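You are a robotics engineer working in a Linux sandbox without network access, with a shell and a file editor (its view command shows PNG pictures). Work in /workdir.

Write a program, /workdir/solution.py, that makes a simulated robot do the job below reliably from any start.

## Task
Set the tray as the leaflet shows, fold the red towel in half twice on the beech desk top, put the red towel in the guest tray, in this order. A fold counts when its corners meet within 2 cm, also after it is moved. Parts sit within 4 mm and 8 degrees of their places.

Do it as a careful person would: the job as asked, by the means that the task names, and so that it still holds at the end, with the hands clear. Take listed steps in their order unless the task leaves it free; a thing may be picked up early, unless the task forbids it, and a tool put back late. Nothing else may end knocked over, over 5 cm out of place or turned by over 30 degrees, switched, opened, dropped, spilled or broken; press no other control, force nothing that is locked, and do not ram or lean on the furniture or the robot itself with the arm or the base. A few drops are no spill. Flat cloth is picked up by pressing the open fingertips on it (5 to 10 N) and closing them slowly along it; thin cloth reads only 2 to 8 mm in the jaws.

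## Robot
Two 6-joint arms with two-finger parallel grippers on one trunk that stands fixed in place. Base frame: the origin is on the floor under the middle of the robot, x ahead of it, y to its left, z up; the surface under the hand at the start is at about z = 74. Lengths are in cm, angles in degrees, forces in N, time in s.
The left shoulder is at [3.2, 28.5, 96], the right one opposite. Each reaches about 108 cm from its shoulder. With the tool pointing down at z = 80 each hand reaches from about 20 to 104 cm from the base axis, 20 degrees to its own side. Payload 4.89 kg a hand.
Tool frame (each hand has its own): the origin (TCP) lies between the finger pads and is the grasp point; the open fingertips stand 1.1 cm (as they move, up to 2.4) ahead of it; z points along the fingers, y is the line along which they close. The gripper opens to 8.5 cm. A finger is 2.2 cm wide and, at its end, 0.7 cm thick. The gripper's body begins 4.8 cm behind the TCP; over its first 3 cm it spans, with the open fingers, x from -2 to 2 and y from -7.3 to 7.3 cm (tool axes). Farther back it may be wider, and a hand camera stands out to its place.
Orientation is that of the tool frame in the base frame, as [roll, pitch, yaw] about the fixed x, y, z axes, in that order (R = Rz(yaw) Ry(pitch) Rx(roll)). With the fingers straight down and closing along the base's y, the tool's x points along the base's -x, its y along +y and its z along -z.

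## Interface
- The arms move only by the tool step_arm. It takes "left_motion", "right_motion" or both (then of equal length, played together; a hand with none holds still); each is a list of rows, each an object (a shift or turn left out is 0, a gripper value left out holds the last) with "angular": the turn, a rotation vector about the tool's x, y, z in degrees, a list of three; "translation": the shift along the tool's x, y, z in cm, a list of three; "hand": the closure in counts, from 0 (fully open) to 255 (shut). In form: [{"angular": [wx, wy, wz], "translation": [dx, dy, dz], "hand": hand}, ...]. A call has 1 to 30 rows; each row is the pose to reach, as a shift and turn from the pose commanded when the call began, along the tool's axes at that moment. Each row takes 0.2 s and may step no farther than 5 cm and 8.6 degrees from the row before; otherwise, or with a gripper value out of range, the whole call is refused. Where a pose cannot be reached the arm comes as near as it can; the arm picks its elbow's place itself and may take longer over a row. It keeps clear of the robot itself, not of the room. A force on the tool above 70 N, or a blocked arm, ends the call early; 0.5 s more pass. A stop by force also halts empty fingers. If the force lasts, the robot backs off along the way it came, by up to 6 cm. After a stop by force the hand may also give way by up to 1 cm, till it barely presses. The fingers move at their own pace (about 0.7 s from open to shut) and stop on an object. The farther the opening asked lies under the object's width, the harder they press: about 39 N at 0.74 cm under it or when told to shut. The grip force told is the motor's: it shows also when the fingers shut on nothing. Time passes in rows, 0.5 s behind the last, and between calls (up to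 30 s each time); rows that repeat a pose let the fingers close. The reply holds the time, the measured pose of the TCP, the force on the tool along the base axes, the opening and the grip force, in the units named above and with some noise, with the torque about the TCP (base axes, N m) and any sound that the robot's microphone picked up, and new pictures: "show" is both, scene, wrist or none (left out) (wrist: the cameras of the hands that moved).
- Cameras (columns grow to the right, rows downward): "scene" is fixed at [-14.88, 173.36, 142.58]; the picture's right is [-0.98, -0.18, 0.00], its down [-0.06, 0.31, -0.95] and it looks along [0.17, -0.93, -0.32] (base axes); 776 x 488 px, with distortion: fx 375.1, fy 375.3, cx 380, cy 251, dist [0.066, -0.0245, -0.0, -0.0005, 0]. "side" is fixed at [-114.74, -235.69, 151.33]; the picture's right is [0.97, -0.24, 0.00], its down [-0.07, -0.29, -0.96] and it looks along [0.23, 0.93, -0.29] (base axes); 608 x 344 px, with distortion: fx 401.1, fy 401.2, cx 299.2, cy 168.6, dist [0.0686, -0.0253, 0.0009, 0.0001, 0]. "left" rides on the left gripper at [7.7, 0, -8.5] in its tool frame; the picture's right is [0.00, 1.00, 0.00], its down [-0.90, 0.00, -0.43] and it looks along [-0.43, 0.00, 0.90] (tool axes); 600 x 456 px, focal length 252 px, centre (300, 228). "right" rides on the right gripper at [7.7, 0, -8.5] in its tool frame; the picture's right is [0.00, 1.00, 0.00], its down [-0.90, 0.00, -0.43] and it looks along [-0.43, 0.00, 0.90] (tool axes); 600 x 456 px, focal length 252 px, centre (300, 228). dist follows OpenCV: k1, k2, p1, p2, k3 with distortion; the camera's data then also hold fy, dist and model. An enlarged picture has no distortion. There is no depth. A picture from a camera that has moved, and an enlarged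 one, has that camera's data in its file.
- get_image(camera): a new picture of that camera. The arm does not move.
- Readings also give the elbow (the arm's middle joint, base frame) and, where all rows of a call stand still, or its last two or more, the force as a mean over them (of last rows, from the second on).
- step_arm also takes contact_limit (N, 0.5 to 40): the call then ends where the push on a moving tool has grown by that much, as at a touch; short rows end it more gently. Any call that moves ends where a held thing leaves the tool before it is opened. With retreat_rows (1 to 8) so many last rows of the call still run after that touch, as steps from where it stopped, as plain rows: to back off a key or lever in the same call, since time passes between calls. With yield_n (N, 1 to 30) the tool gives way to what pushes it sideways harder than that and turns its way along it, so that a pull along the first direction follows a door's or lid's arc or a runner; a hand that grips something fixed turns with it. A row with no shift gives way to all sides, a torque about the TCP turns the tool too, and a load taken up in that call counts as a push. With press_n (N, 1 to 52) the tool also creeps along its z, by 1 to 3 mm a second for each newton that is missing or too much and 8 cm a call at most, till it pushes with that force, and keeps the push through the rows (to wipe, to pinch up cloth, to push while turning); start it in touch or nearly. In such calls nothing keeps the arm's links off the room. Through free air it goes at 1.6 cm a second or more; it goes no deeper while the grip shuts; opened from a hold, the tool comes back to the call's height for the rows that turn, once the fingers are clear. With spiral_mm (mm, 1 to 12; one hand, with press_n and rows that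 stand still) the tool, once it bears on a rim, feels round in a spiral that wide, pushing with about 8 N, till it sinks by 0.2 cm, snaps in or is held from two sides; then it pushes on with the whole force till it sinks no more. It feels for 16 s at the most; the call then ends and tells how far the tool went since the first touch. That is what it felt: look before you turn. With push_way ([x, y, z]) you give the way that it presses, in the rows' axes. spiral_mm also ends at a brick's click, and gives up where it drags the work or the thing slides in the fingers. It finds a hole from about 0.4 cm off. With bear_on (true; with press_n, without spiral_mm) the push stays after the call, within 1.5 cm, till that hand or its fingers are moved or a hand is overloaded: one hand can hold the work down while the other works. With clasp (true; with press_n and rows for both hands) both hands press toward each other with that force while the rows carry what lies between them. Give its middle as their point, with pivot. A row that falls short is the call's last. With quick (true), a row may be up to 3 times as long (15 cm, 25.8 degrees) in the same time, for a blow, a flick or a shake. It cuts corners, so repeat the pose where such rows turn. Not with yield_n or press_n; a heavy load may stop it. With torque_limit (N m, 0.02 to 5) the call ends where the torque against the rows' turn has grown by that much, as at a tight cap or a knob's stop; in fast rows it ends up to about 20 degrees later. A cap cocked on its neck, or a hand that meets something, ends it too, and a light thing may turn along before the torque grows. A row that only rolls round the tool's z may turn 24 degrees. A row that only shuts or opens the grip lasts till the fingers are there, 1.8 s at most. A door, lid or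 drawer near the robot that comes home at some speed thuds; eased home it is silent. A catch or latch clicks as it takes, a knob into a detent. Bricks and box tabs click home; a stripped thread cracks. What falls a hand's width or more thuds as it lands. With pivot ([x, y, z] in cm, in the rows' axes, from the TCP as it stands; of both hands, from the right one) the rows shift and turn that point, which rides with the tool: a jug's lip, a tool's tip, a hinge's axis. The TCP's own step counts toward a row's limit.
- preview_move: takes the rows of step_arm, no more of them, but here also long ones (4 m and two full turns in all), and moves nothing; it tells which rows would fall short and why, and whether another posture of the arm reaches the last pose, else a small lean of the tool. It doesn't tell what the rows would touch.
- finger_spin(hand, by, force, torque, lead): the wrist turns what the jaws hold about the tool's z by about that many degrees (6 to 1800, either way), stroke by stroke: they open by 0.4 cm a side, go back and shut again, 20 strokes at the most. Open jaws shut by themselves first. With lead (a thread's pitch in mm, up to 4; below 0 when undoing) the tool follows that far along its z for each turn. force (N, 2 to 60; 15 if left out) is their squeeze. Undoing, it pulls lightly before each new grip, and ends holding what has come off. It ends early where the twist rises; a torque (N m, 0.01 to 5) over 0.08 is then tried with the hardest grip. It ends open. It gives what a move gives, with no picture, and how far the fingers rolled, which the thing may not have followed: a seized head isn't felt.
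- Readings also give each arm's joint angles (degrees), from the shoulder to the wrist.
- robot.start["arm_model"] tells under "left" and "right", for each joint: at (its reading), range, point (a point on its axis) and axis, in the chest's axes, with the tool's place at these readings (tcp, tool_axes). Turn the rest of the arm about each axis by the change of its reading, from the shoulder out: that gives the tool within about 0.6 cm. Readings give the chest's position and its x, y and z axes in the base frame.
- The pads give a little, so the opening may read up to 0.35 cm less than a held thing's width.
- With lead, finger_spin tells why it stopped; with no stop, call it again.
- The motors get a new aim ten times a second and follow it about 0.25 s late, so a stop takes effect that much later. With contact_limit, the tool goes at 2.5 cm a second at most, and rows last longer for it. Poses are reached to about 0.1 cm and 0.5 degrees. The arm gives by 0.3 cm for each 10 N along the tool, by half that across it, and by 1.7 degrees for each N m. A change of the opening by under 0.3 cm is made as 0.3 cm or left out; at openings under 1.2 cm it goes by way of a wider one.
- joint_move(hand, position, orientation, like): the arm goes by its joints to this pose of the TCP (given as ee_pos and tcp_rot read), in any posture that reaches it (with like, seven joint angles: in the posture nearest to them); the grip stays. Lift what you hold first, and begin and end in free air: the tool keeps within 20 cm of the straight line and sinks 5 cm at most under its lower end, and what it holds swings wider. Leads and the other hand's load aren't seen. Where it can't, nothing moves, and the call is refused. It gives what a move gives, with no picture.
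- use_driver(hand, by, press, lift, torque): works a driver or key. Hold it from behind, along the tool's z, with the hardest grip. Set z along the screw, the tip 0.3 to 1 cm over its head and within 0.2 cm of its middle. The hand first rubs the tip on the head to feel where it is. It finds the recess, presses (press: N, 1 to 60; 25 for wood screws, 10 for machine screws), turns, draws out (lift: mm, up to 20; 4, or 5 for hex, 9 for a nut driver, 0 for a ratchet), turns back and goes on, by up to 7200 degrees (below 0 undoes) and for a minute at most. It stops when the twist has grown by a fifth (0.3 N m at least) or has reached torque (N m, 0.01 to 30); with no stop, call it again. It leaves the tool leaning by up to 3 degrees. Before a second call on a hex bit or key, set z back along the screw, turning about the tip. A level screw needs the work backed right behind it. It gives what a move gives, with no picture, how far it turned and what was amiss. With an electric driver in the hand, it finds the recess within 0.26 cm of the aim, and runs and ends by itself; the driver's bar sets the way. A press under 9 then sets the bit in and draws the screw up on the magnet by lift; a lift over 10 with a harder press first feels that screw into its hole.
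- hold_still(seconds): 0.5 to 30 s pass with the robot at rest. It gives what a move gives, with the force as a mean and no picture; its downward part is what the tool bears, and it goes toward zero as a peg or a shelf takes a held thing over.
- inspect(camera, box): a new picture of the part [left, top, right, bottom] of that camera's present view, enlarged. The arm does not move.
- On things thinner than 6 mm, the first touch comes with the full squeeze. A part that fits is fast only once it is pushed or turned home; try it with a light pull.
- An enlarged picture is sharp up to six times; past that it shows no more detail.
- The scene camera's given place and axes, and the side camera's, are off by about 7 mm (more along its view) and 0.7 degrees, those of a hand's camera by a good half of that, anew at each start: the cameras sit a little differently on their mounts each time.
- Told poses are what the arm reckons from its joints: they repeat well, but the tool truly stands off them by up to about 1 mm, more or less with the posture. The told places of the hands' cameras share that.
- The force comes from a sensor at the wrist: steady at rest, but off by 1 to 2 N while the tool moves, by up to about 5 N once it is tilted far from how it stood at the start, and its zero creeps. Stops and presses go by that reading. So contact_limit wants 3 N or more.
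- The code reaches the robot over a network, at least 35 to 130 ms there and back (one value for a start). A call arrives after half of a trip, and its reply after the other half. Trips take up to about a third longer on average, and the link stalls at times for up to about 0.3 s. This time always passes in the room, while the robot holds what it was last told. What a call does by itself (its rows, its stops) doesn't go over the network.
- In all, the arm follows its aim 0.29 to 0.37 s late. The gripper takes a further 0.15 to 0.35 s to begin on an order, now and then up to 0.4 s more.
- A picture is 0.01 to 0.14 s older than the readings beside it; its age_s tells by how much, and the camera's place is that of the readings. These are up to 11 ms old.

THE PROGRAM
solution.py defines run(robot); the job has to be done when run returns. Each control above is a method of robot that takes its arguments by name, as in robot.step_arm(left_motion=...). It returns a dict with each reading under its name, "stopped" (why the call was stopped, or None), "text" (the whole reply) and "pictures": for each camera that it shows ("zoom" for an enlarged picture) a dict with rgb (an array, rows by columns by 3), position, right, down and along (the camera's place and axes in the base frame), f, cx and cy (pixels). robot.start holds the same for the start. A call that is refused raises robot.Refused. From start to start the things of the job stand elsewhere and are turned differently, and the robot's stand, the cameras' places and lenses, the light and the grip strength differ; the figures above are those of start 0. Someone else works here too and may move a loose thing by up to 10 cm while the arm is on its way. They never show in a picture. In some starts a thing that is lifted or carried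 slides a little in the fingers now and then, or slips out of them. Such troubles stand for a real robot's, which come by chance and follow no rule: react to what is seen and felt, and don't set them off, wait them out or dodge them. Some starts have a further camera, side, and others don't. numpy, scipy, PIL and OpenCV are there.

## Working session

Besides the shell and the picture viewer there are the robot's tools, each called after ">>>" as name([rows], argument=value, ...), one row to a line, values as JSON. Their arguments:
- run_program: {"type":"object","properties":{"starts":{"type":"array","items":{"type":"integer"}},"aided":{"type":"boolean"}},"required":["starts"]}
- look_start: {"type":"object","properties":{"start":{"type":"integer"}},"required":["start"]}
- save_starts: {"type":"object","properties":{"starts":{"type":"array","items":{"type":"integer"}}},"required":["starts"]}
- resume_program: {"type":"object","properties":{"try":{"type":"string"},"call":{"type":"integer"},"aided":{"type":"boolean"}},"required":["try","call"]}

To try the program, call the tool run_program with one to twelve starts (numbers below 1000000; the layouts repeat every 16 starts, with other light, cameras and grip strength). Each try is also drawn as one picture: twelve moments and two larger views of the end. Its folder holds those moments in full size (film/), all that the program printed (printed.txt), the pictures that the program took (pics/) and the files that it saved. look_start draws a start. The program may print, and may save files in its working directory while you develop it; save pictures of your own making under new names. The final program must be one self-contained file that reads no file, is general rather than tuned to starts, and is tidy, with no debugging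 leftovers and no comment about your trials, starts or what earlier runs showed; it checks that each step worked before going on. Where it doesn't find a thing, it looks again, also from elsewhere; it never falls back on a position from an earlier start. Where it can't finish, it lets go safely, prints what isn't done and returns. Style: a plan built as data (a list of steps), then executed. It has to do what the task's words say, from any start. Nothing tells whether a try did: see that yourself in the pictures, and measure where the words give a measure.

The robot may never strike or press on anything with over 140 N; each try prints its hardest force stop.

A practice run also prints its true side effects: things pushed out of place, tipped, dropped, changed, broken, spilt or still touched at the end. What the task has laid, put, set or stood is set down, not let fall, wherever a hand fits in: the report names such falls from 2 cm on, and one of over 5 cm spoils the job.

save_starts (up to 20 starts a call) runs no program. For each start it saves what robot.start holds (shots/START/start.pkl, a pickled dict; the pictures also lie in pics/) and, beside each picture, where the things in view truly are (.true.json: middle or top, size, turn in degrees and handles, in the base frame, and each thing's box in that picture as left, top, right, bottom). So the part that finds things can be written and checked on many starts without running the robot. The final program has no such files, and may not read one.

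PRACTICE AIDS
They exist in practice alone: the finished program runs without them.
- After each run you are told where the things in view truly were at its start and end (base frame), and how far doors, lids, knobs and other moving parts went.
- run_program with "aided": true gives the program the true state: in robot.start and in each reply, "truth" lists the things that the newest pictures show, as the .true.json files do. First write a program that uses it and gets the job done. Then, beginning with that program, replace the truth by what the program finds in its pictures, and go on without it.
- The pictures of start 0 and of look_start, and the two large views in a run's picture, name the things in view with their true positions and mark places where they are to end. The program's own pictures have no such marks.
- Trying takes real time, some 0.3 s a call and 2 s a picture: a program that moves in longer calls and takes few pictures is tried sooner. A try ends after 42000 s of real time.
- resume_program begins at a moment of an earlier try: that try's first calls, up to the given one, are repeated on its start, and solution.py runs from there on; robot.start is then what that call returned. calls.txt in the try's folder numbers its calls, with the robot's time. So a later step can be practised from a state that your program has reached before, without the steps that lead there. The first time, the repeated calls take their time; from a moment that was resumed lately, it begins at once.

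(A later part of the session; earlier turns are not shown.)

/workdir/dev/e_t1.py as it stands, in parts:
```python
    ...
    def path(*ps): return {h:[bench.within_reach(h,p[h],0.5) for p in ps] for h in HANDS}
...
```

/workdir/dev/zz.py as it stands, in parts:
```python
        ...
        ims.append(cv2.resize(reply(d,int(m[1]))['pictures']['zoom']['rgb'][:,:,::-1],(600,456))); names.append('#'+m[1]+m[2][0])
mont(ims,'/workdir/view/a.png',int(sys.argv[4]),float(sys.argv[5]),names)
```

View /workdir/runs/062_start163/film.png

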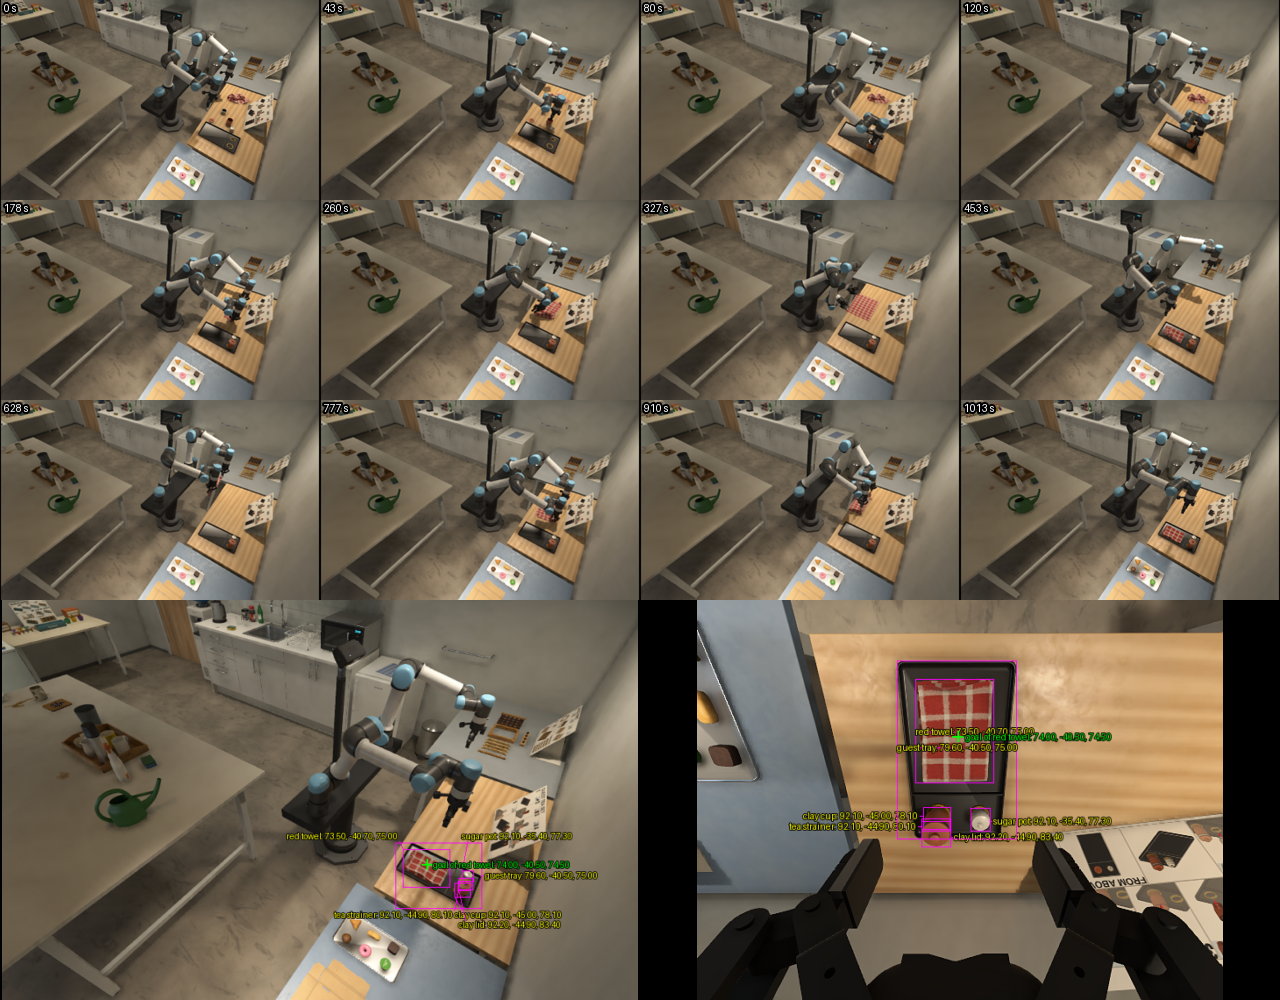

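```bash
cd /workdir; cat dev/q4.py; python dev/q4.py 061
```

```text
"""q4.py RUN..: corner heights before fold 1, after fold 2 and at the end"""
import re,ast,glob,sys,numpy as np,pickle
for R in sys.argv[1:]:
  for f in sorted(glob.glob('/workdir/runs/%s*/log.txt'%R)):
    L=open(f).read().split('\n'); last=None; idx=None; step=''; out=f.split('/')[-2]; nturn=0
    K=('Rb','Rt','Lt','Lb')
    def done():
        if not idx: return ''
        C=np.array([last[idx[k]] for k in K]); d=np.linalg.norm(C[:,None]-C[None],axis=-1).max(); d2=np.linalg.norm((C[:,None]-C[None])[...,:2],axis=-1).max()
        if step=='fold it in half again' and d<7: return ' | F2 %.1f xy %.1f x %.1f z '%(d,d2,C[0,0]-front)+' '.join('%+.1f'%(c-74.1) for c in C[:,2])
        if step.startswith('lay it') and d<7 and C[0,1]<-15: return ' | END %.1f xy %.1f z '%(d,d2)+' '.join('%.1f'%(c-74.6) for c in C[:,2])
        return ''
    front=57.3 if pickle.load(open(f[:-7]+'state.pkl','rb'))['front']<60 else 62.3
    for l in L:
        m=re.search(r'TRUTH (\[\[.*\]\])',l) or re.search(r'^ +towel (\[\[.*\]\])',l)
        if m: last=np.array(ast.literal_eval(m.group(1)))
        if l.startswith('SETBACK'): out+=done(); step=''
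        if 'flat? share' in l: nturn+=1
        if l.startswith('STEP'):
            out+=done()
            step=l[5:].strip()
            if step=='fold it in half':
                c=last.mean(0); idx={('R' if last[j,1]<c[1] else 'L')+('b' if last[j,0]>c[0] else 't'):j for j in range(4)}
                if len(idx)<4: idx=None
                else: out+='\n    z0 '+' '.join('%s %.1f'%(k,last[idx[k],2]-74.1) for k in K)
            elif step.startswith('s'): idx=None
    out+=done()
    print(out.replace('\n   ','',1))
061_start148 z0 Rb 0.0 Rt 0.0 Lt 0.0 Lb 0.0 | F2 1.7 xy 1.2 x -1.8 z -0.7 -0.6 +0.2 +0.5 | END 1.2 xy 1.0 z 0.0 0.1 0.4 0.6
061_start149 z0 Rb 0.4 Rt 0.0 Lt 0.7 Lb 0.8 | F2 2.3 xy 1.4 x -2.0 z -1.2 -0.7 -0.7 +0.7 | END 1.6 xy 1.0 z 0.0 0.2 0.3 1.2
061_start150 z0 Rb 0.0 Rt 0.5 Lt 0.3 Lb 0.4 | F2 1.4 xy 0.9 x -2.4 z -0.6 -0.1 -0.2 +0.6 | END 0.8 xy 0.7 z 0.1 0.2 0.3 0.5
061_start151 z0 Rb 0.7 Rt 0.4 Lt 0.0 Lb 0.2 | F2 2.2 xy 1.3 x -2.3 z -1.6 -0.2 -0.1 +0.2 | END 1.2 xy 1.2 z 0.0 0.2 0.4 0.8
061_start152 z0 Rb 0.7 Rt 0.0 Lt 0.9 Lb 0.5 | F2 1.4 xy 0.6 x -1.9 z -1.1 -0.3 -0.1 +0.3 | END 0.9 xy 0.8 z 0.0 0.2 0.3 0.7
061_start153 z0 Rb 0.0 Rt 0.0 Lt 0.0 Lb 0.5 | F2 1.8 xy 0.8 x -1.9 z -0.7 -0.7 +0.5 +0.9 | END 1.2 xy 1.0 z 0.0 0.1 0.5 0.8
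061_start154 z0 Rb 0.0 Rt 0.0 Lt 0.0 Lb 1.8 | F2 2.6 xy 0.5 x -2.5 z -0.4 +0.0 +0.6 +2.2 | END 2.1 xy 1.0 z 0.3 0.3 0.6 2.2
061_start155 z0 Rb 0.0 Rt 0.0 Lt 0.0 Lb 0.0 | F2 1.2 xy 1.2 x -2.2 z -0.6 -0.4 -0.4 -0.3 | END 1.4 xy 1.4 z 0.0 0.1 0.3 0.5
061_start156 z0 Rb 0.1 Rt 0.4 Lt 0.0 Lb 0.0 | F2 1.4 xy 0.8 x -2.0 z -0.8 +0.0 +0.4 +0.6 | END 1.2 xy 1.1 z 0.0 0.3 0.5 0.7
061_start157 z0 Rb 0.1 Rt 0.2 Lt 0.0 Lb 0.7 | F2 2.5 xy 1.3 x -1.8 z -1.0 -0.6 +0.4 +1.4 | END 1.6 xy 1.1 z 0.0 0.4 0.7 1.1
061_start158 z0 Rb 0.4 Rt 1.3 Lt 0.0 Lb 0.0 | F2 2.9 xy 1.1 x -2.1 z -1.4 +0.2 +1.1 +1.3
    z0 Rb 0.0 Rt 0.0 Lt 0.0 Lb 0.0
    z0 Rb 0.0 Rt 0.0 Lt 0.0 Lb 0.0 | F2 1.4 xy 1.4 x -2.1 z -0.2 +0.0 +0.2 +0.3 | END 1.5 xy 1.5 z 0.1 0.2 0.2 0.4
061_start159 z0 Rb 0.0 Rt 0.2 Lt 0.2 Lb 0.0 | F2 1.4 xy 0.7 x -2.0 z -0.8 -0.5 +0.4 +0.5 | END 0.6 xy 0.2 z 0.0 0.2 0.4 0.6
```

```bash
cd /workdir && ls runs/062_start163/pics | tr '\n' ' ' | cut -c1-3000; sed -n 160,185p runs/062_start163/calls.txt | cut -c1-200
```

```text
000_left.json 000_left.png 000_right.json 000_right.png 000_scene.json 000_scene.png 000_side.json 000_side.png 001_left.json 001_left.png 001_right.json 001_right.png 008_right.json 008_right.png 009_right.json 009_right.png 011_right.json 011_right.png 013_left.json 013_left.png 015_left.json 015_left.png 018_right.json 018_right.png 021_right.json 021_right.png 025_right.json 025_right.png 026_right.json 026_right.png 030_right.json 030_right.png 032_right.json 032_right.png 034_right.json 034_right.png 038_right.json 038_right.png 040_right.json 040_right.png 045_right.json 045_right.png 046_right.json 046_right.png 049_right.json 049_right.png 053_right.json 053_right.png 055_right.json 055_right.png 059_right.json 059_right.png 060_right.json 060_right.png 062_right.json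 062_right.png 066_right.json 066_right.png 067_right.json 067_right.png 071_right.json 071_right.png 072_left.json 072_left.png 072_right.json 072_right.png 074_left.json 074_left.png 082_right.json 082_right.png 083_right.json 083_right.png 096_left.json 096_left.png 096_right.json 096_right.png 097_left.json 097_left.png 097_right.json 097_right.png 110_left.json 110_left.png 110_right.json 110_right.png 111_left.json 111_left.png 111_right.json 111_right.png 123_left.json 123_left.png 123_right.json 123_right.png 128_left.json 128_left.png 128_right.json 128_right.png 129_left.json 129_left.png 129_right.json 129_right.png 148_left.json 148_left.png 148_right.json 148_right.png 149_left.json 149_left.png 151_left.json 151_left.png 151_right.json 151_right.png 155_left.json 155_left.png 155_right.json 155_right.png 167_left.json 167_left.png 167_right.json 167_right.png 172_left.json 172_left.png 172_right.json 172_right.png 181_left.json 181_left.png 192_left.json 192_left.png 192_right.json 192_right.png 207_left.json 207_left.png 207_right.json 207_right.png 212_left.json 212_left.png 212_right.json 212_right.png 213_left.json 213_left.png 213_right.json 213_right.png 214_left.json 214_left.png 214_right.json 214_right.png 215_left.json 215_left.png 215_right.json 215_right.png 217_left.json 217_left.png 217_right.json 217_right.png 219_right.json 219_right.png 228_left.json 228_left.png 228_right.json 228_right.png 229_left.json 229_left.png 236_right.json 236_right.png 237_right.json 237_right.png 248_left.json 248_left.png 248_right.json 248_right.png 249_left.json 249_left.png 249_right.json 249_right.png 261_left.json 261_left.png 261_right.json 261_right.png 262_left.json 262_left.png 269_right.json 269_right.png 270_right.json 270_right.png 281_left.json 281_left.png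 281_right.json 281_right.png 282_left.json 282_left.png 288_right.json 288_right.png 290_right.json 290_right.png 301_left.json 301_left.png 301_right.json 301_right.png 302_left.json 302_left.png 309_right.json 309_right.png 310_right.json 310_right.png 321_left.json 321_left.png 321_right.json 321_right.png 322_left.json 322_left.png 322_right.json 322_right.png 333_left.json 333_left.png 333_righ
160 408.9 s step_arm
161 411.5 s step_arm
162 417.3 s step_arm
163 421.4 s step_arm
164 425.2 s step_arm
165 429.6 s step_arm
166 431.5 s step_arm
167 434.3 s step_arm
168 437.1 s step_arm
169 438.1 s step_arm
170 440.3 s step_arm
171 441.1 s step_arm
172 442.6 s step_arm
173 444.2 s step_arm
174 447.0 s step_arm
175 449.3 s step_arm
176 452.6 s step_arm
177 454.7 s step_arm
178 455.8 s step_arm
179 458.4 s step_arm
180 459.9 s step_arm
181 462.9 s step_arm
182 464.1 s step_arm
183 468.8 s step_arm
184 473.2 s step_arm
185 474.8 s step_arm
```

```bash
cd /workdir && cat > dev/pics.py <<'E'
"""pics.py RUN_start first last cols scale [camera]: montage of the program's own pictures"""
import sys,glob,cv2,numpy as np,os
d,a,b,cols,sc=sys.argv[1],int(sys.argv[2]),int(sys.argv[3]),int(sys.argv[4]),float(sys.argv[5])
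cam=sys.argv[6] if len(sys.argv)>6 else ''
fs=[f for f in sorted(glob.glob('/workdir/runs/%s/pics/*%s.png'%(d,cam))) if a<=int(os.path.basename(f)[:3])<=b]
ims=[]
for f in fs:
    im=cv2.resize(cv2.imread(f),(int(600*sc),int(456*sc)),interpolation=cv2.INTER_AREA); cv2.putText(im,os.path.basename(f)[:-4],(3,14),0,0.45,(0,255,255),1); ims.append(im)
while len(ims)%cols: ims.append(ims[0]*0)
cv2.imwrite('/workdir/view/a.png',np.vstack([np.hstack(ims[i:i+cols]) for i in range(0,len(ims),cols)]))
E
python dev/pics.py 062_start163 148 219 5 0.5; cat runs/062_start163/pics/172_right.json | head -30
```

```text
{"position": [54.29, -41.95, 110.41], "right": [-0.0017, 1.0, 0.0003], "down": [0.9013, 0.0015, 0.4332], "along": [0.4332, 0.0011, -0.9013], "f": 251.9, "cx": 300.0, "cy": 228.0, "age_s": 0.049}
```

View /workdir/view/a.png

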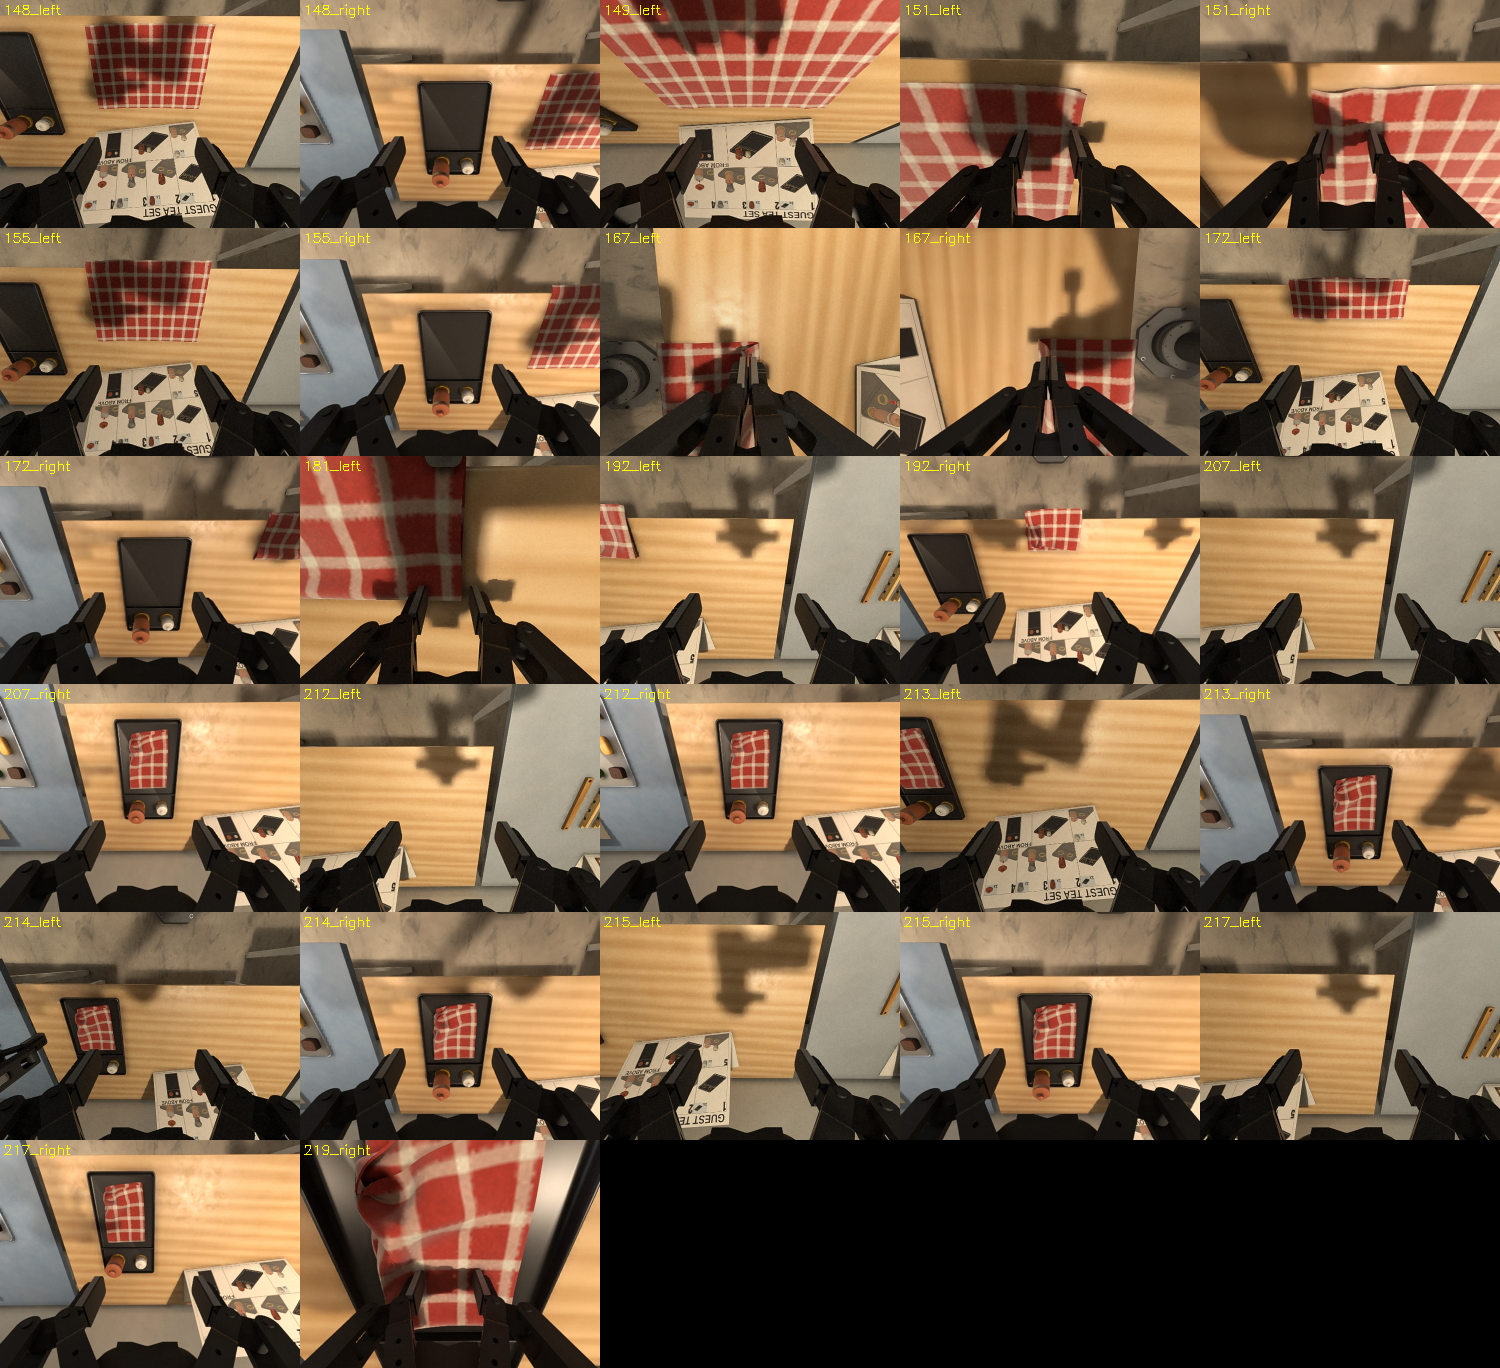

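```bash
cd /workdir && python - <<'E'
import pickle,glob
f=sorted(glob.glob('runs/061_start148/reply_*.pkl'))[-1]
r=pickle.load(open(f,'rb'))
t=r['truth']; t=t.get('things',t) if isinstance(t,dict) else t
for x in t: print({k:v for k,v in x.items() if k not in('box','boxes')})
E
grep -n "sight\|seated?\|seat error\|STEP set" runs/061_start148/log.txt | cut -c1-170
```

```text
{'name': 'clay cup', 'centre': [92.1, -45.0, 78.1], 'size': [5.8, 5.8, 7.2], 'yaw': 9.0, 'tilt': 0, 'foot_top_z': [74.5, 81.7]}
{'name': 'tea strainer', 'centre': [92.0, -45.2, 80.1], 'size': [5.8, 5.8, 4.9], 'yaw': -151.0, 'tilt': 0, 'foot_top_z': [77.7, 82.6]}
{'name': 'clay lid', 'centre': [92.0, -45.3, 83.4], 'size': [5.8, 5.8, 3.0], 'yaw': 168.0, 'tilt': 0, 'foot_top_z': [81.9, 84.9]}
{'name': 'sugar pot', 'centre': [92.0, -35.6, 77.3], 'size': [4.4, 4.4, 5.6], 'yaw': -145.0, 'tilt': 0, 'foot_top_z': [74.5, 80.1]}
{'name': 'red towel', 'centre': [73.4, -41.0, 74.9], 'corners': [[64.4, -48.5, 75.4], [83.1, -48.4, 76.0], [83.4, -34.6, 74.7], [64.0, -34.0, 75.2]], 'top_z': 76.3, 'own_corners': [[64.0, -34.8, 74.7], [64.1, -35.0, 74.6], [64.0, -34.0, 75.2], [64.0, -34.2, 75.0]], 'lies_open': 0.26}
{'name': 'beech desk top', 'top': [87.8, -6.0, 74.0], 'size': [119.0, 61.0], 'yaw': -90.0}
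{'name': 'guest tray', 'top': [74.0, -40.5, 74.5], 'size': [19.8, 24.4], 'yaw': -90.0}
{'name': 'guest tray', 'centre': [79.6, -40.5, 75.0], 'size': [21.0, 37.0, 2.0], 'yaw': -90.0, 'tilt': 0, 'foot_top_z': [74.0, 76.0]}
15:STEP set the clay cup in the large ring
17:   sight clay cup [ 89.78 -16.63  74.01] was [ 89.77 -16.64  74.01] share 0.84 score 0.88
25:   sight large ring [ 92.08 -45.15  74.51] was [ 92.06 -45.13  74.51] share 0.54 score 0.30
29:   seat error [-0.01  0.03 -0.01  0.1   0.2  -0.1 ]
32:   seated? clay cup [ 0.02 -0.    0.    0.    0.  ] 0.78 [ 0.03 -0.02  0.08  0.53 -0.15] 0.85
33:STEP set the tea strainer in the clay cup
35:   sight tea strainer [ 76.2  -21.84  74.01] was [ 76.15 -21.86  74.01] share 0.92 score 0.98
43:   sight clay cup [ 92.05 -45.18  74.51] was [ 92.09 -45.15  74.51] share 0.45 score 0.74
48:   seat error [ 0.04 -0.01 -0.01  0.1   0.    0.  ]
51:   seated? tea strainer [-0.05 -0.04  0.    0.    0.  ] 0.72 [-0.08  0.02  0.08  0.47  0.9 ] 0.77
52:STEP set the clay lid in the tea strainer
54:   sight clay lid [64.51 -9.85 74.01] was [64.51 -9.79 74.01] share 0.92 score 1.00
62:   sight tea strainer [ 92.05 -45.35  77.71] was [ 91.99 -45.22  77.71] share 0.82 score 0.89
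66:   seat error [-0.04 -0.02 -0.08  0.1   0.    0.  ]
69:   seated? clay lid [-0.14 -0.06  0.    0.    0.  ] 0.70 [-0.31 -0.04  0.24 -0.88  0.23] 0.80
70:STEP set the sugar pot in the small ring
72:   sight sugar pot [ 78.3  -13.24  74.01] was [ 78.31 -13.15  74.01] share 0.79 score 0.74
80:   sight small ring [ 92.1  -35.66  74.51] was [ 92.09 -35.81  74.51] share 0.65 score 0.42
84:   seat error [-0.04 -0.04 -0.   -0.2  -0.   -0.14]
87:   seated? sugar pot [ 0.   -0.09  0.    0.    0.  ] 0.54 [ 0.03 -0.06  0.15  1.53 -0.62] 0.71
```

```bash
cd /workdir && cat > dev/parts.py <<'E'
"""parts.py RUN..: true end offsets of the parts from the rings, and what vision said"""
import pickle,glob,re,sys,numpy as np
rows=[]
for R in sys.argv[1:]:
  for d in sorted(glob.glob('/workdir/runs/%s_*'%R)):
    T={}
    for f in sorted(glob.glob(d+'/reply_*.pkl'))[-4:]:
        t=pickle.load(open(f,'rb')).get('truth') or []
        for x in t: T[x['name']+('_top' if 'top' in x else '')]=x
    if not all(k in T for k in('clay cup','tea strainer','clay lid','sugar pot','guest tray')): continue
    tr=np.array(T['guest tray']['centre'][:2]); big=tr+(12.5,-4.5); small=tr+(12.5,5.0)
    o=[np.array(T[k]['centre'][:2])-b for k,b in (('clay cup',big),('tea strainer',big),('clay lid',big),('sugar pot',small))]
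    L=open(d+'/log.txt').read()
    def sights(name,step):
        seg=L.split(step)[1].split('STEP')[0]
        m=re.findall(r'sight %s \[ *([-\d.]+) +([-\d.]+).*?\] was \[ *([-\d.]+) +([-\d.]+)'%name,seg)
        return np.array(m[-1],float).reshape(2,2)-big
    s=[sights('large ring','STEP set the clay cup'),sights('clay cup','STEP set the tea'),sights('tea strainer','STEP set the clay lid')]
    rows.append((o,s))
    f=lambda v:'%+.2f %+.2f'%tuple(v)
    print(d[-12:],' true',' | '.join('%+.1f %+.1f'%tuple(v) for v in o),' tilt',[T[k]['tilt'] for k in('clay cup','tea strainer','clay lid','sugar pot')],' aims',' | '.join(f(v[0]) for v in s))
O=np.array([r[0] for r in rows]); S=np.array([r[1] for r in rows])
print('rms',np.sqrt((O**2).mean(0)).round(2).tolist(),'max',np.linalg.norm(O,axis=-1).max(0).round(2))
print('aim mean',S[:,:,0].mean(0).round(2).tolist(),'sd',S[:,:,0].std(0).round(2).tolist())
print('true-aim mean',(O[:,:3]-S[:,:,0]).mean(0).round(2).tolist(),'sd',(O[:,:3]-S[:,:,0]).std(0).round(2).tolist())
print('aim-base true mean',(S[:,1:,0]-O[:,:2]).mean(0).round(2).tolist(),'sd',(S[:,1:,0]-O[:,:2]).std(0).round(2).tolist())
print('above-base true mean',(S[:,1:,1]-O[:,:2]).mean(0).round(2).tolist(),'sd',(S[:,1:,1]-O[:,:2]).std(0).round(2).tolist())
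print('survey ring',S[:,0,1].mean(0).round(2),S[:,0,1].std(0).round(2))
E
python dev/parts.py 058 059 060 061
```

```text
058_start112  true -0.1 -0.3 | -0.1 -0.2 | +0.0 -0.2 | +0.2 -0.2  tilt [0, 0, 0, 0]  aims +0.34 -0.49 | +0.37 -0.47 | +0.40 -0.42
058_start113  true +0.0 +0.0 | -0.1 +0.1 | +0.0 +0.1 | -0.1 +0.0  tilt [0, 0, 0, 0]  aims +0.01 -0.02 | +0.01 +0.06 | +0.03 +0.06
058_start114  true +0.0 +0.0 | +0.0 -0.1 | +0.1 -0.1 | -0.1 +0.0  tilt [0, 0, 0, 0]  aims -0.08 -0.07 | -0.04 -0.09 | +0.05 -0.16
058_start115  true -0.1 -0.1 | -0.1 +0.0 | -0.1 -0.1 | +0.0 -0.1  tilt [0, 0, 0, 0]  aims -0.02 -0.20 | -0.01 -0.18 | +0.00 -0.11
058_start116  true -0.1 +0.0 | -0.1 +0.0 | -0.1 -0.1 | -0.1 +0.0  tilt [0, 0, 0, 0]  aims -0.01 +0.03 | -0.04 +0.02 | -0.06 -0.01
058_start117  true +0.0 +0.1 | +0.0 +0.1 | +0.0 +0.2 | -0.1 +0.1  tilt [0, 0, 0, 0]  aims -0.01 +0.10 | +0.05 +0.09 | -0.01 +0.12
058_start118  true +0.0 -0.1 | -0.1 -0.1 | +0.0 -0.2 | -0.1 +0.0  tilt [0, 0, 0, 0]  aims -0.11 -0.21 | -0.19 -0.23 | -0.15 -0.31
058_start119  true +0.1 +0.1 | +0.1 +0.1 | +0.1 +0.2 | +0.0 +0.0  tilt [0, 0, 0, 0]  aims +0.01 -0.03 | +0.10 +0.03 | +0.15 +0.08
058_start120  true -0.1 +0.0 | -0.1 -0.1 | +0.0 -0.1 | -0.1 +0.0  tilt [0, 0, 0, 0]  aims -0.07 +0.01 | -0.13 -0.03 | -0.01 -0.08
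058_start121  true +0.0 +0.0 | +0.0 +0.2 | +0.1 +0.2 | -0.1 +0.1  tilt [0, 0, 0, 0]  aims -0.08 +0.07 | -0.07 +0.12 | -0.05 +0.22
058_start122  true +0.0 +0.1 | +0.1 +0.2 | +0.2 +0.2 | +0.0 +0.1  tilt [0, 0, 0, 0]  aims -0.02 +0.10 | +0.05 +0.15 | +0.19 +0.21
058_start123  true -0.1 +0.1 | -0.2 +0.0 | -0.2 +0.0 | -0.1 +0.0  tilt [0, 0, 0, 0]  aims +0.06 -0.02 | -0.04 +0.03 | -0.05 -0.03
059_start124  true +0.0 +0.0 | +0.0 +0.2 | +0.0 +0.2 | +0.0 +0.1  tilt [0, 0, 0, 0]  aims +0.04 +0.04 | +0.07 +0.09 | +0.09 +0.10
059_start125  true +0.1 +0.0 | +0.0 +0.0 | +0.0 +0.0 | -0.1 +0.0  tilt [0, 0, 0, 0]  aims -0.13 -0.03 | -0.09 +0.04 | -0.09 +0.00
059_start126  true +0.0 +0.0 | +0.1 +0.2 | +0.2 +0.3 | +0.0 +0.0  tilt [0, 0, 0, 0]  aims -0.05 +0.07 | -0.02 +0.11 | +0.09 +0.21
059_start127  true -0.1 +0.0 | -0.2 -0.1 | -0.1 -0.1 | -0.1 +0.0  tilt [0, 0, 0, 0]  aims -0.06 +0.01 | -0.16 -0.03 | -0.21 -0.10
059_start128  true +0.1 +0.0 | +0.0 +0.1 | +0.1 +0.0 | -0.1 +0.1  tilt [0, 0, 0, 0]  aims +0.06 +0.00 | +0.09 +0.02 | +0.12 +0.02
059_start129  true +0.0 +0.0 | +0.0 +0.0 | +0.0 -0.1 | +0.0 -0.1  tilt [0, 0, 0, 0]  aims +0.01 -0.04 | -0.04 -0.07 | -0.06 -0.07
059_start130  true +0.1 +0.0 | +0.1 +0.1 | +0.1 +0.1 | -0.1 +0.0  tilt [0, 0, 0, 0]  aims -0.05 -0.03 | +0.02 +0.00 | +0.10 +0.09
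059_start131  true +0.1 +0.0 | +0.1 +0.2 | +0.2 +0.3 | -0.1 +0.0  tilt [0, 0, 0, 0]  aims -0.10 +0.05 | -0.02 +0.13 | +0.03 +0.22
059_start132  true +0.0 +0.1 | +0.0 +0.2 | +0.0 +0.2 | -0.1 +0.0  tilt [0, 0, 0, 0]  aims -0.10 +0.07 | -0.07 +0.16 | -0.10 +0.25
059_start133  true +0.0 +0.1 | +0.0 +0.1 | +0.1 +0.2 | +0.0 +0.1  tilt [0, 0, 0, 0]  aims +0.00 +0.07 | +0.01 +0.13 | +0.03 +0.15
059_start134  true +0.0 +0.0 | -0.1 -0.1 | +0.0 -0.1 | -0.1 +0.0  tilt [0, 0, 0, 0]  aims -0.13 -0.03 | -0.17 -0.04 | -0.17 -0.08
059_start135  true +0.0 -0.1 | +0.0 -0.1 | +0.0 -0.1 | -0.1 +0.0  tilt [0, 0, 0, 0]  aims +0.08 -0.04 | +0.08 -0.09 | +0.09 -0.13
060_start136  true +0.0 -0.1 | -0.1 +0.0 | +0.0 +0.0 | -0.1 +0.0  tilt [0, 0, 0, 0]  aims -0.08 +0.00 | -0.07 -0.01 | -0.14 +0.01
060_start137  true +0.1 +0.0 | +0.0 +0.1 | +0.0 +0.1 | -0.1 +0.1  tilt [0, 0, 0, 0]  aims -0.05 +0.03 | -0.03 +0.05 | -0.06 +0.07
060_start138  true +0.0 -0.1 | -0.1 -0.3 | -0.1 -0.4 | +0.0 +0.0  tilt [0, 0, 0, 0]  aims -0.02 +0.06 | -0.06 -0.08 | -0.12 -0.28
060_start139  true +0.0 +0.1 | -0.1 +0.0 | +0.0 +0.0 | -0.1 +0.1  tilt [0, 0, 0, 0]  aims -0.01 +0.00 | +0.00 +0.06 | -0.06 -0.02
060_start140  true +0.0 +0.0 | +0.0 +0.0 | +0.1 +0.1 | -0.1 +0.0  tilt [0, 0, 0, 0]  aims -0.14 -0.01 | -0.08 -0.01 | -0.09 -0.01
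060_start141  true +0.1 +0.0 | +0.0 -0.1 | +0.1 -0.1 | -0.1 +0.0  tilt [0, 0, 0, 0]  aims -0.15 -0.14 | -0.07 -0.18 | -0.07 -0.24
060_start142  true -0.1 -0.1 | -0.1 -0.2 | +0.0 -0.2 | -0.1 +0.0  tilt [0, 0, 0, 0]  aims -0.06 -0.05 | -0.12 -0.12 | -0.13 -0.22
060_start143  true +0.0 +0.0 | +0.0 +0.1 | +0.1 +0.1 | -0.1 +0.0  tilt [0, 0, 0, 0]  aims +0.01 -0.04 | +0.01 +0.04 | +0.04 -0.02
060_start144  true -0.1 +0.0 | -0.2 -0.1 | -0.3 -0.1 | -0.1 +0.0  tilt [0, 0, 0, 0]  aims -0.17 -0.07 | -0.25 -0.06 | -0.32 -0.09
060_start145  true +0.0 +0.0 | +0.0 +0.1 | +0.0 +0.2 | +0.0 +0.1  tilt [0, 0, 0, 0]  aims +0.03 +0.18 | -0.06 +0.18 | -0.03 +0.25
060_start146  true +0.1 +0.0 | +0.1 +0.0 | +0.2 +0.0 | -0.1 +0.0  tilt [0, 0, 0, 0]  aims +0.05 -0.05 | +0.13 -0.05 | +0.18 -0.09
060_start147  true +0.0 +0.0 | +0.0 +0.1 | +0.1 +0.1 | -0.1 +0.0  tilt [0, 0, 0, 0]  aims -0.13 -0.01 | -0.09 +0.03 | -0.04 +0.04
061_start148  true +0.0 +0.0 | -0.1 -0.2 | -0.1 -0.3 | -0.1 -0.1  tilt [0, 0, 0, 0]  aims -0.02 -0.15 | -0.05 -0.18 | -0.05 -0.35
061_start149  true +0.0 +0.0 | +0.0 +0.0 | +0.0 +0.0 | -0.1 +0.0  tilt [0, 0, 0, 0]  aims -0.11 -0.08 | -0.08 -0.07 | -0.06 -0.08
061_start150  true -0.1 +0.0 | +0.0 +0.0 | +0.1 -0.1 | +0.0 +0.0  tilt [0, 0, 0, 0]  aims -0.03 +0.01 | -0.06 +0.01 | +0.08 -0.06
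061_start151  true +0.0 +0.0 | -0.1 +0.1 | -0.1 +0.2 | -0.1 +0.1  tilt [0, 0, 0, 0]  aims -0.06 +0.17 | -0.06 +0.20 | -0.13 +0.30
061_start152  true +0.0 +0.0 | +0.0 +0.0 | +0.1 -0.1 | +0.0 +0.1  tilt [0, 0, 0, 0]  aims +0.00 -0.07 | -0.03 -0.07 | +0.08 -0.13
061_start153  true +0.0 +0.0 | -0.1 +0.1 | +0.0 +0.0 | +0.0 +0.0  tilt [0, 0, 0, 0]  aims +0.04 -0.04 | +0.00 -0.04 | +0.03 +0.01
061_start154  true +0.0 +0.0 | +0.0 -0.2 | +0.1 -0.2 | +0.0 +0.1  tilt [0, 0, 0, 0]  aims +0.19 -0.04 | +0.11 -0.09 | +0.16 -0.26
061_start155  true +0.1 +0.1 | +0.1 +0.2 | +0.2 +0.2 | +0.0 +0.0  tilt [0, 0, 0, 0]  aims +0.13 +0.23 | +0.21 +0.33 | +0.27 +0.39
061_start156  true +0.1 -0.1 | +0.0 -0.2 | +0.0 -0.3 | +0.1 +0.0  tilt [0, 0, 0, 0]  aims +0.05 -0.14 | +0.08 -0.12 | -0.01 -0.26
061_start157  true +0.0 +0.0 | -0.1 +0.0 | -0.1 +0.0 | -0.1 +0.0  tilt [0, 0, 0, 0]  aims -0.07 -0.04 | -0.10 -0.02 | -0.11 -0.04
061_start158  true +0.0 +0.1 | +0.0 +0.2 | +0.1 +0.2 | +0.0 +0.1  tilt [0, 0, 0, 0]  aims -0.10 +0.07 | -0.15 +0.16 | -0.04 +0.24
061_start159  true +0.0 +0.0 | -0.1 +0.0 | +0.0 +0.0 | -0.1 +0.0  tilt [0, 0, 0, 0]  aims -0.10 -0.02 | -0.09 +0.06 | -0.06 +0.00
rms [[0.06, 0.07], [0.09, 0.13], [0.11, 0.16], [0.09, 0.06]] max [0.32 0.32 0.41 0.28]
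aim mean [[-0.03, -0.02], [-0.02, -0.0], [-0.01, -0.01]] sd [[0.09, 0.11], [0.1, 0.13], [0.13, 0.18]]
true-aim mean [[0.03, 0.01], [-0.01, 0.02], [0.03, 0.02]] sd [[0.11, 0.08], [0.1, 0.09], [0.1, 0.07]]
aim-base true mean [[-0.03, 0.0], [0.03, -0.03]] sd [[0.11, 0.09], [0.1, 0.08]]
above-base true mean [[-0.02, -0.01], [0.02, -0.01]] sd [[0.1, 0.09], [0.1, 0.08]]
survey ring [-0.03 -0.02] [0.09 0.11]
```

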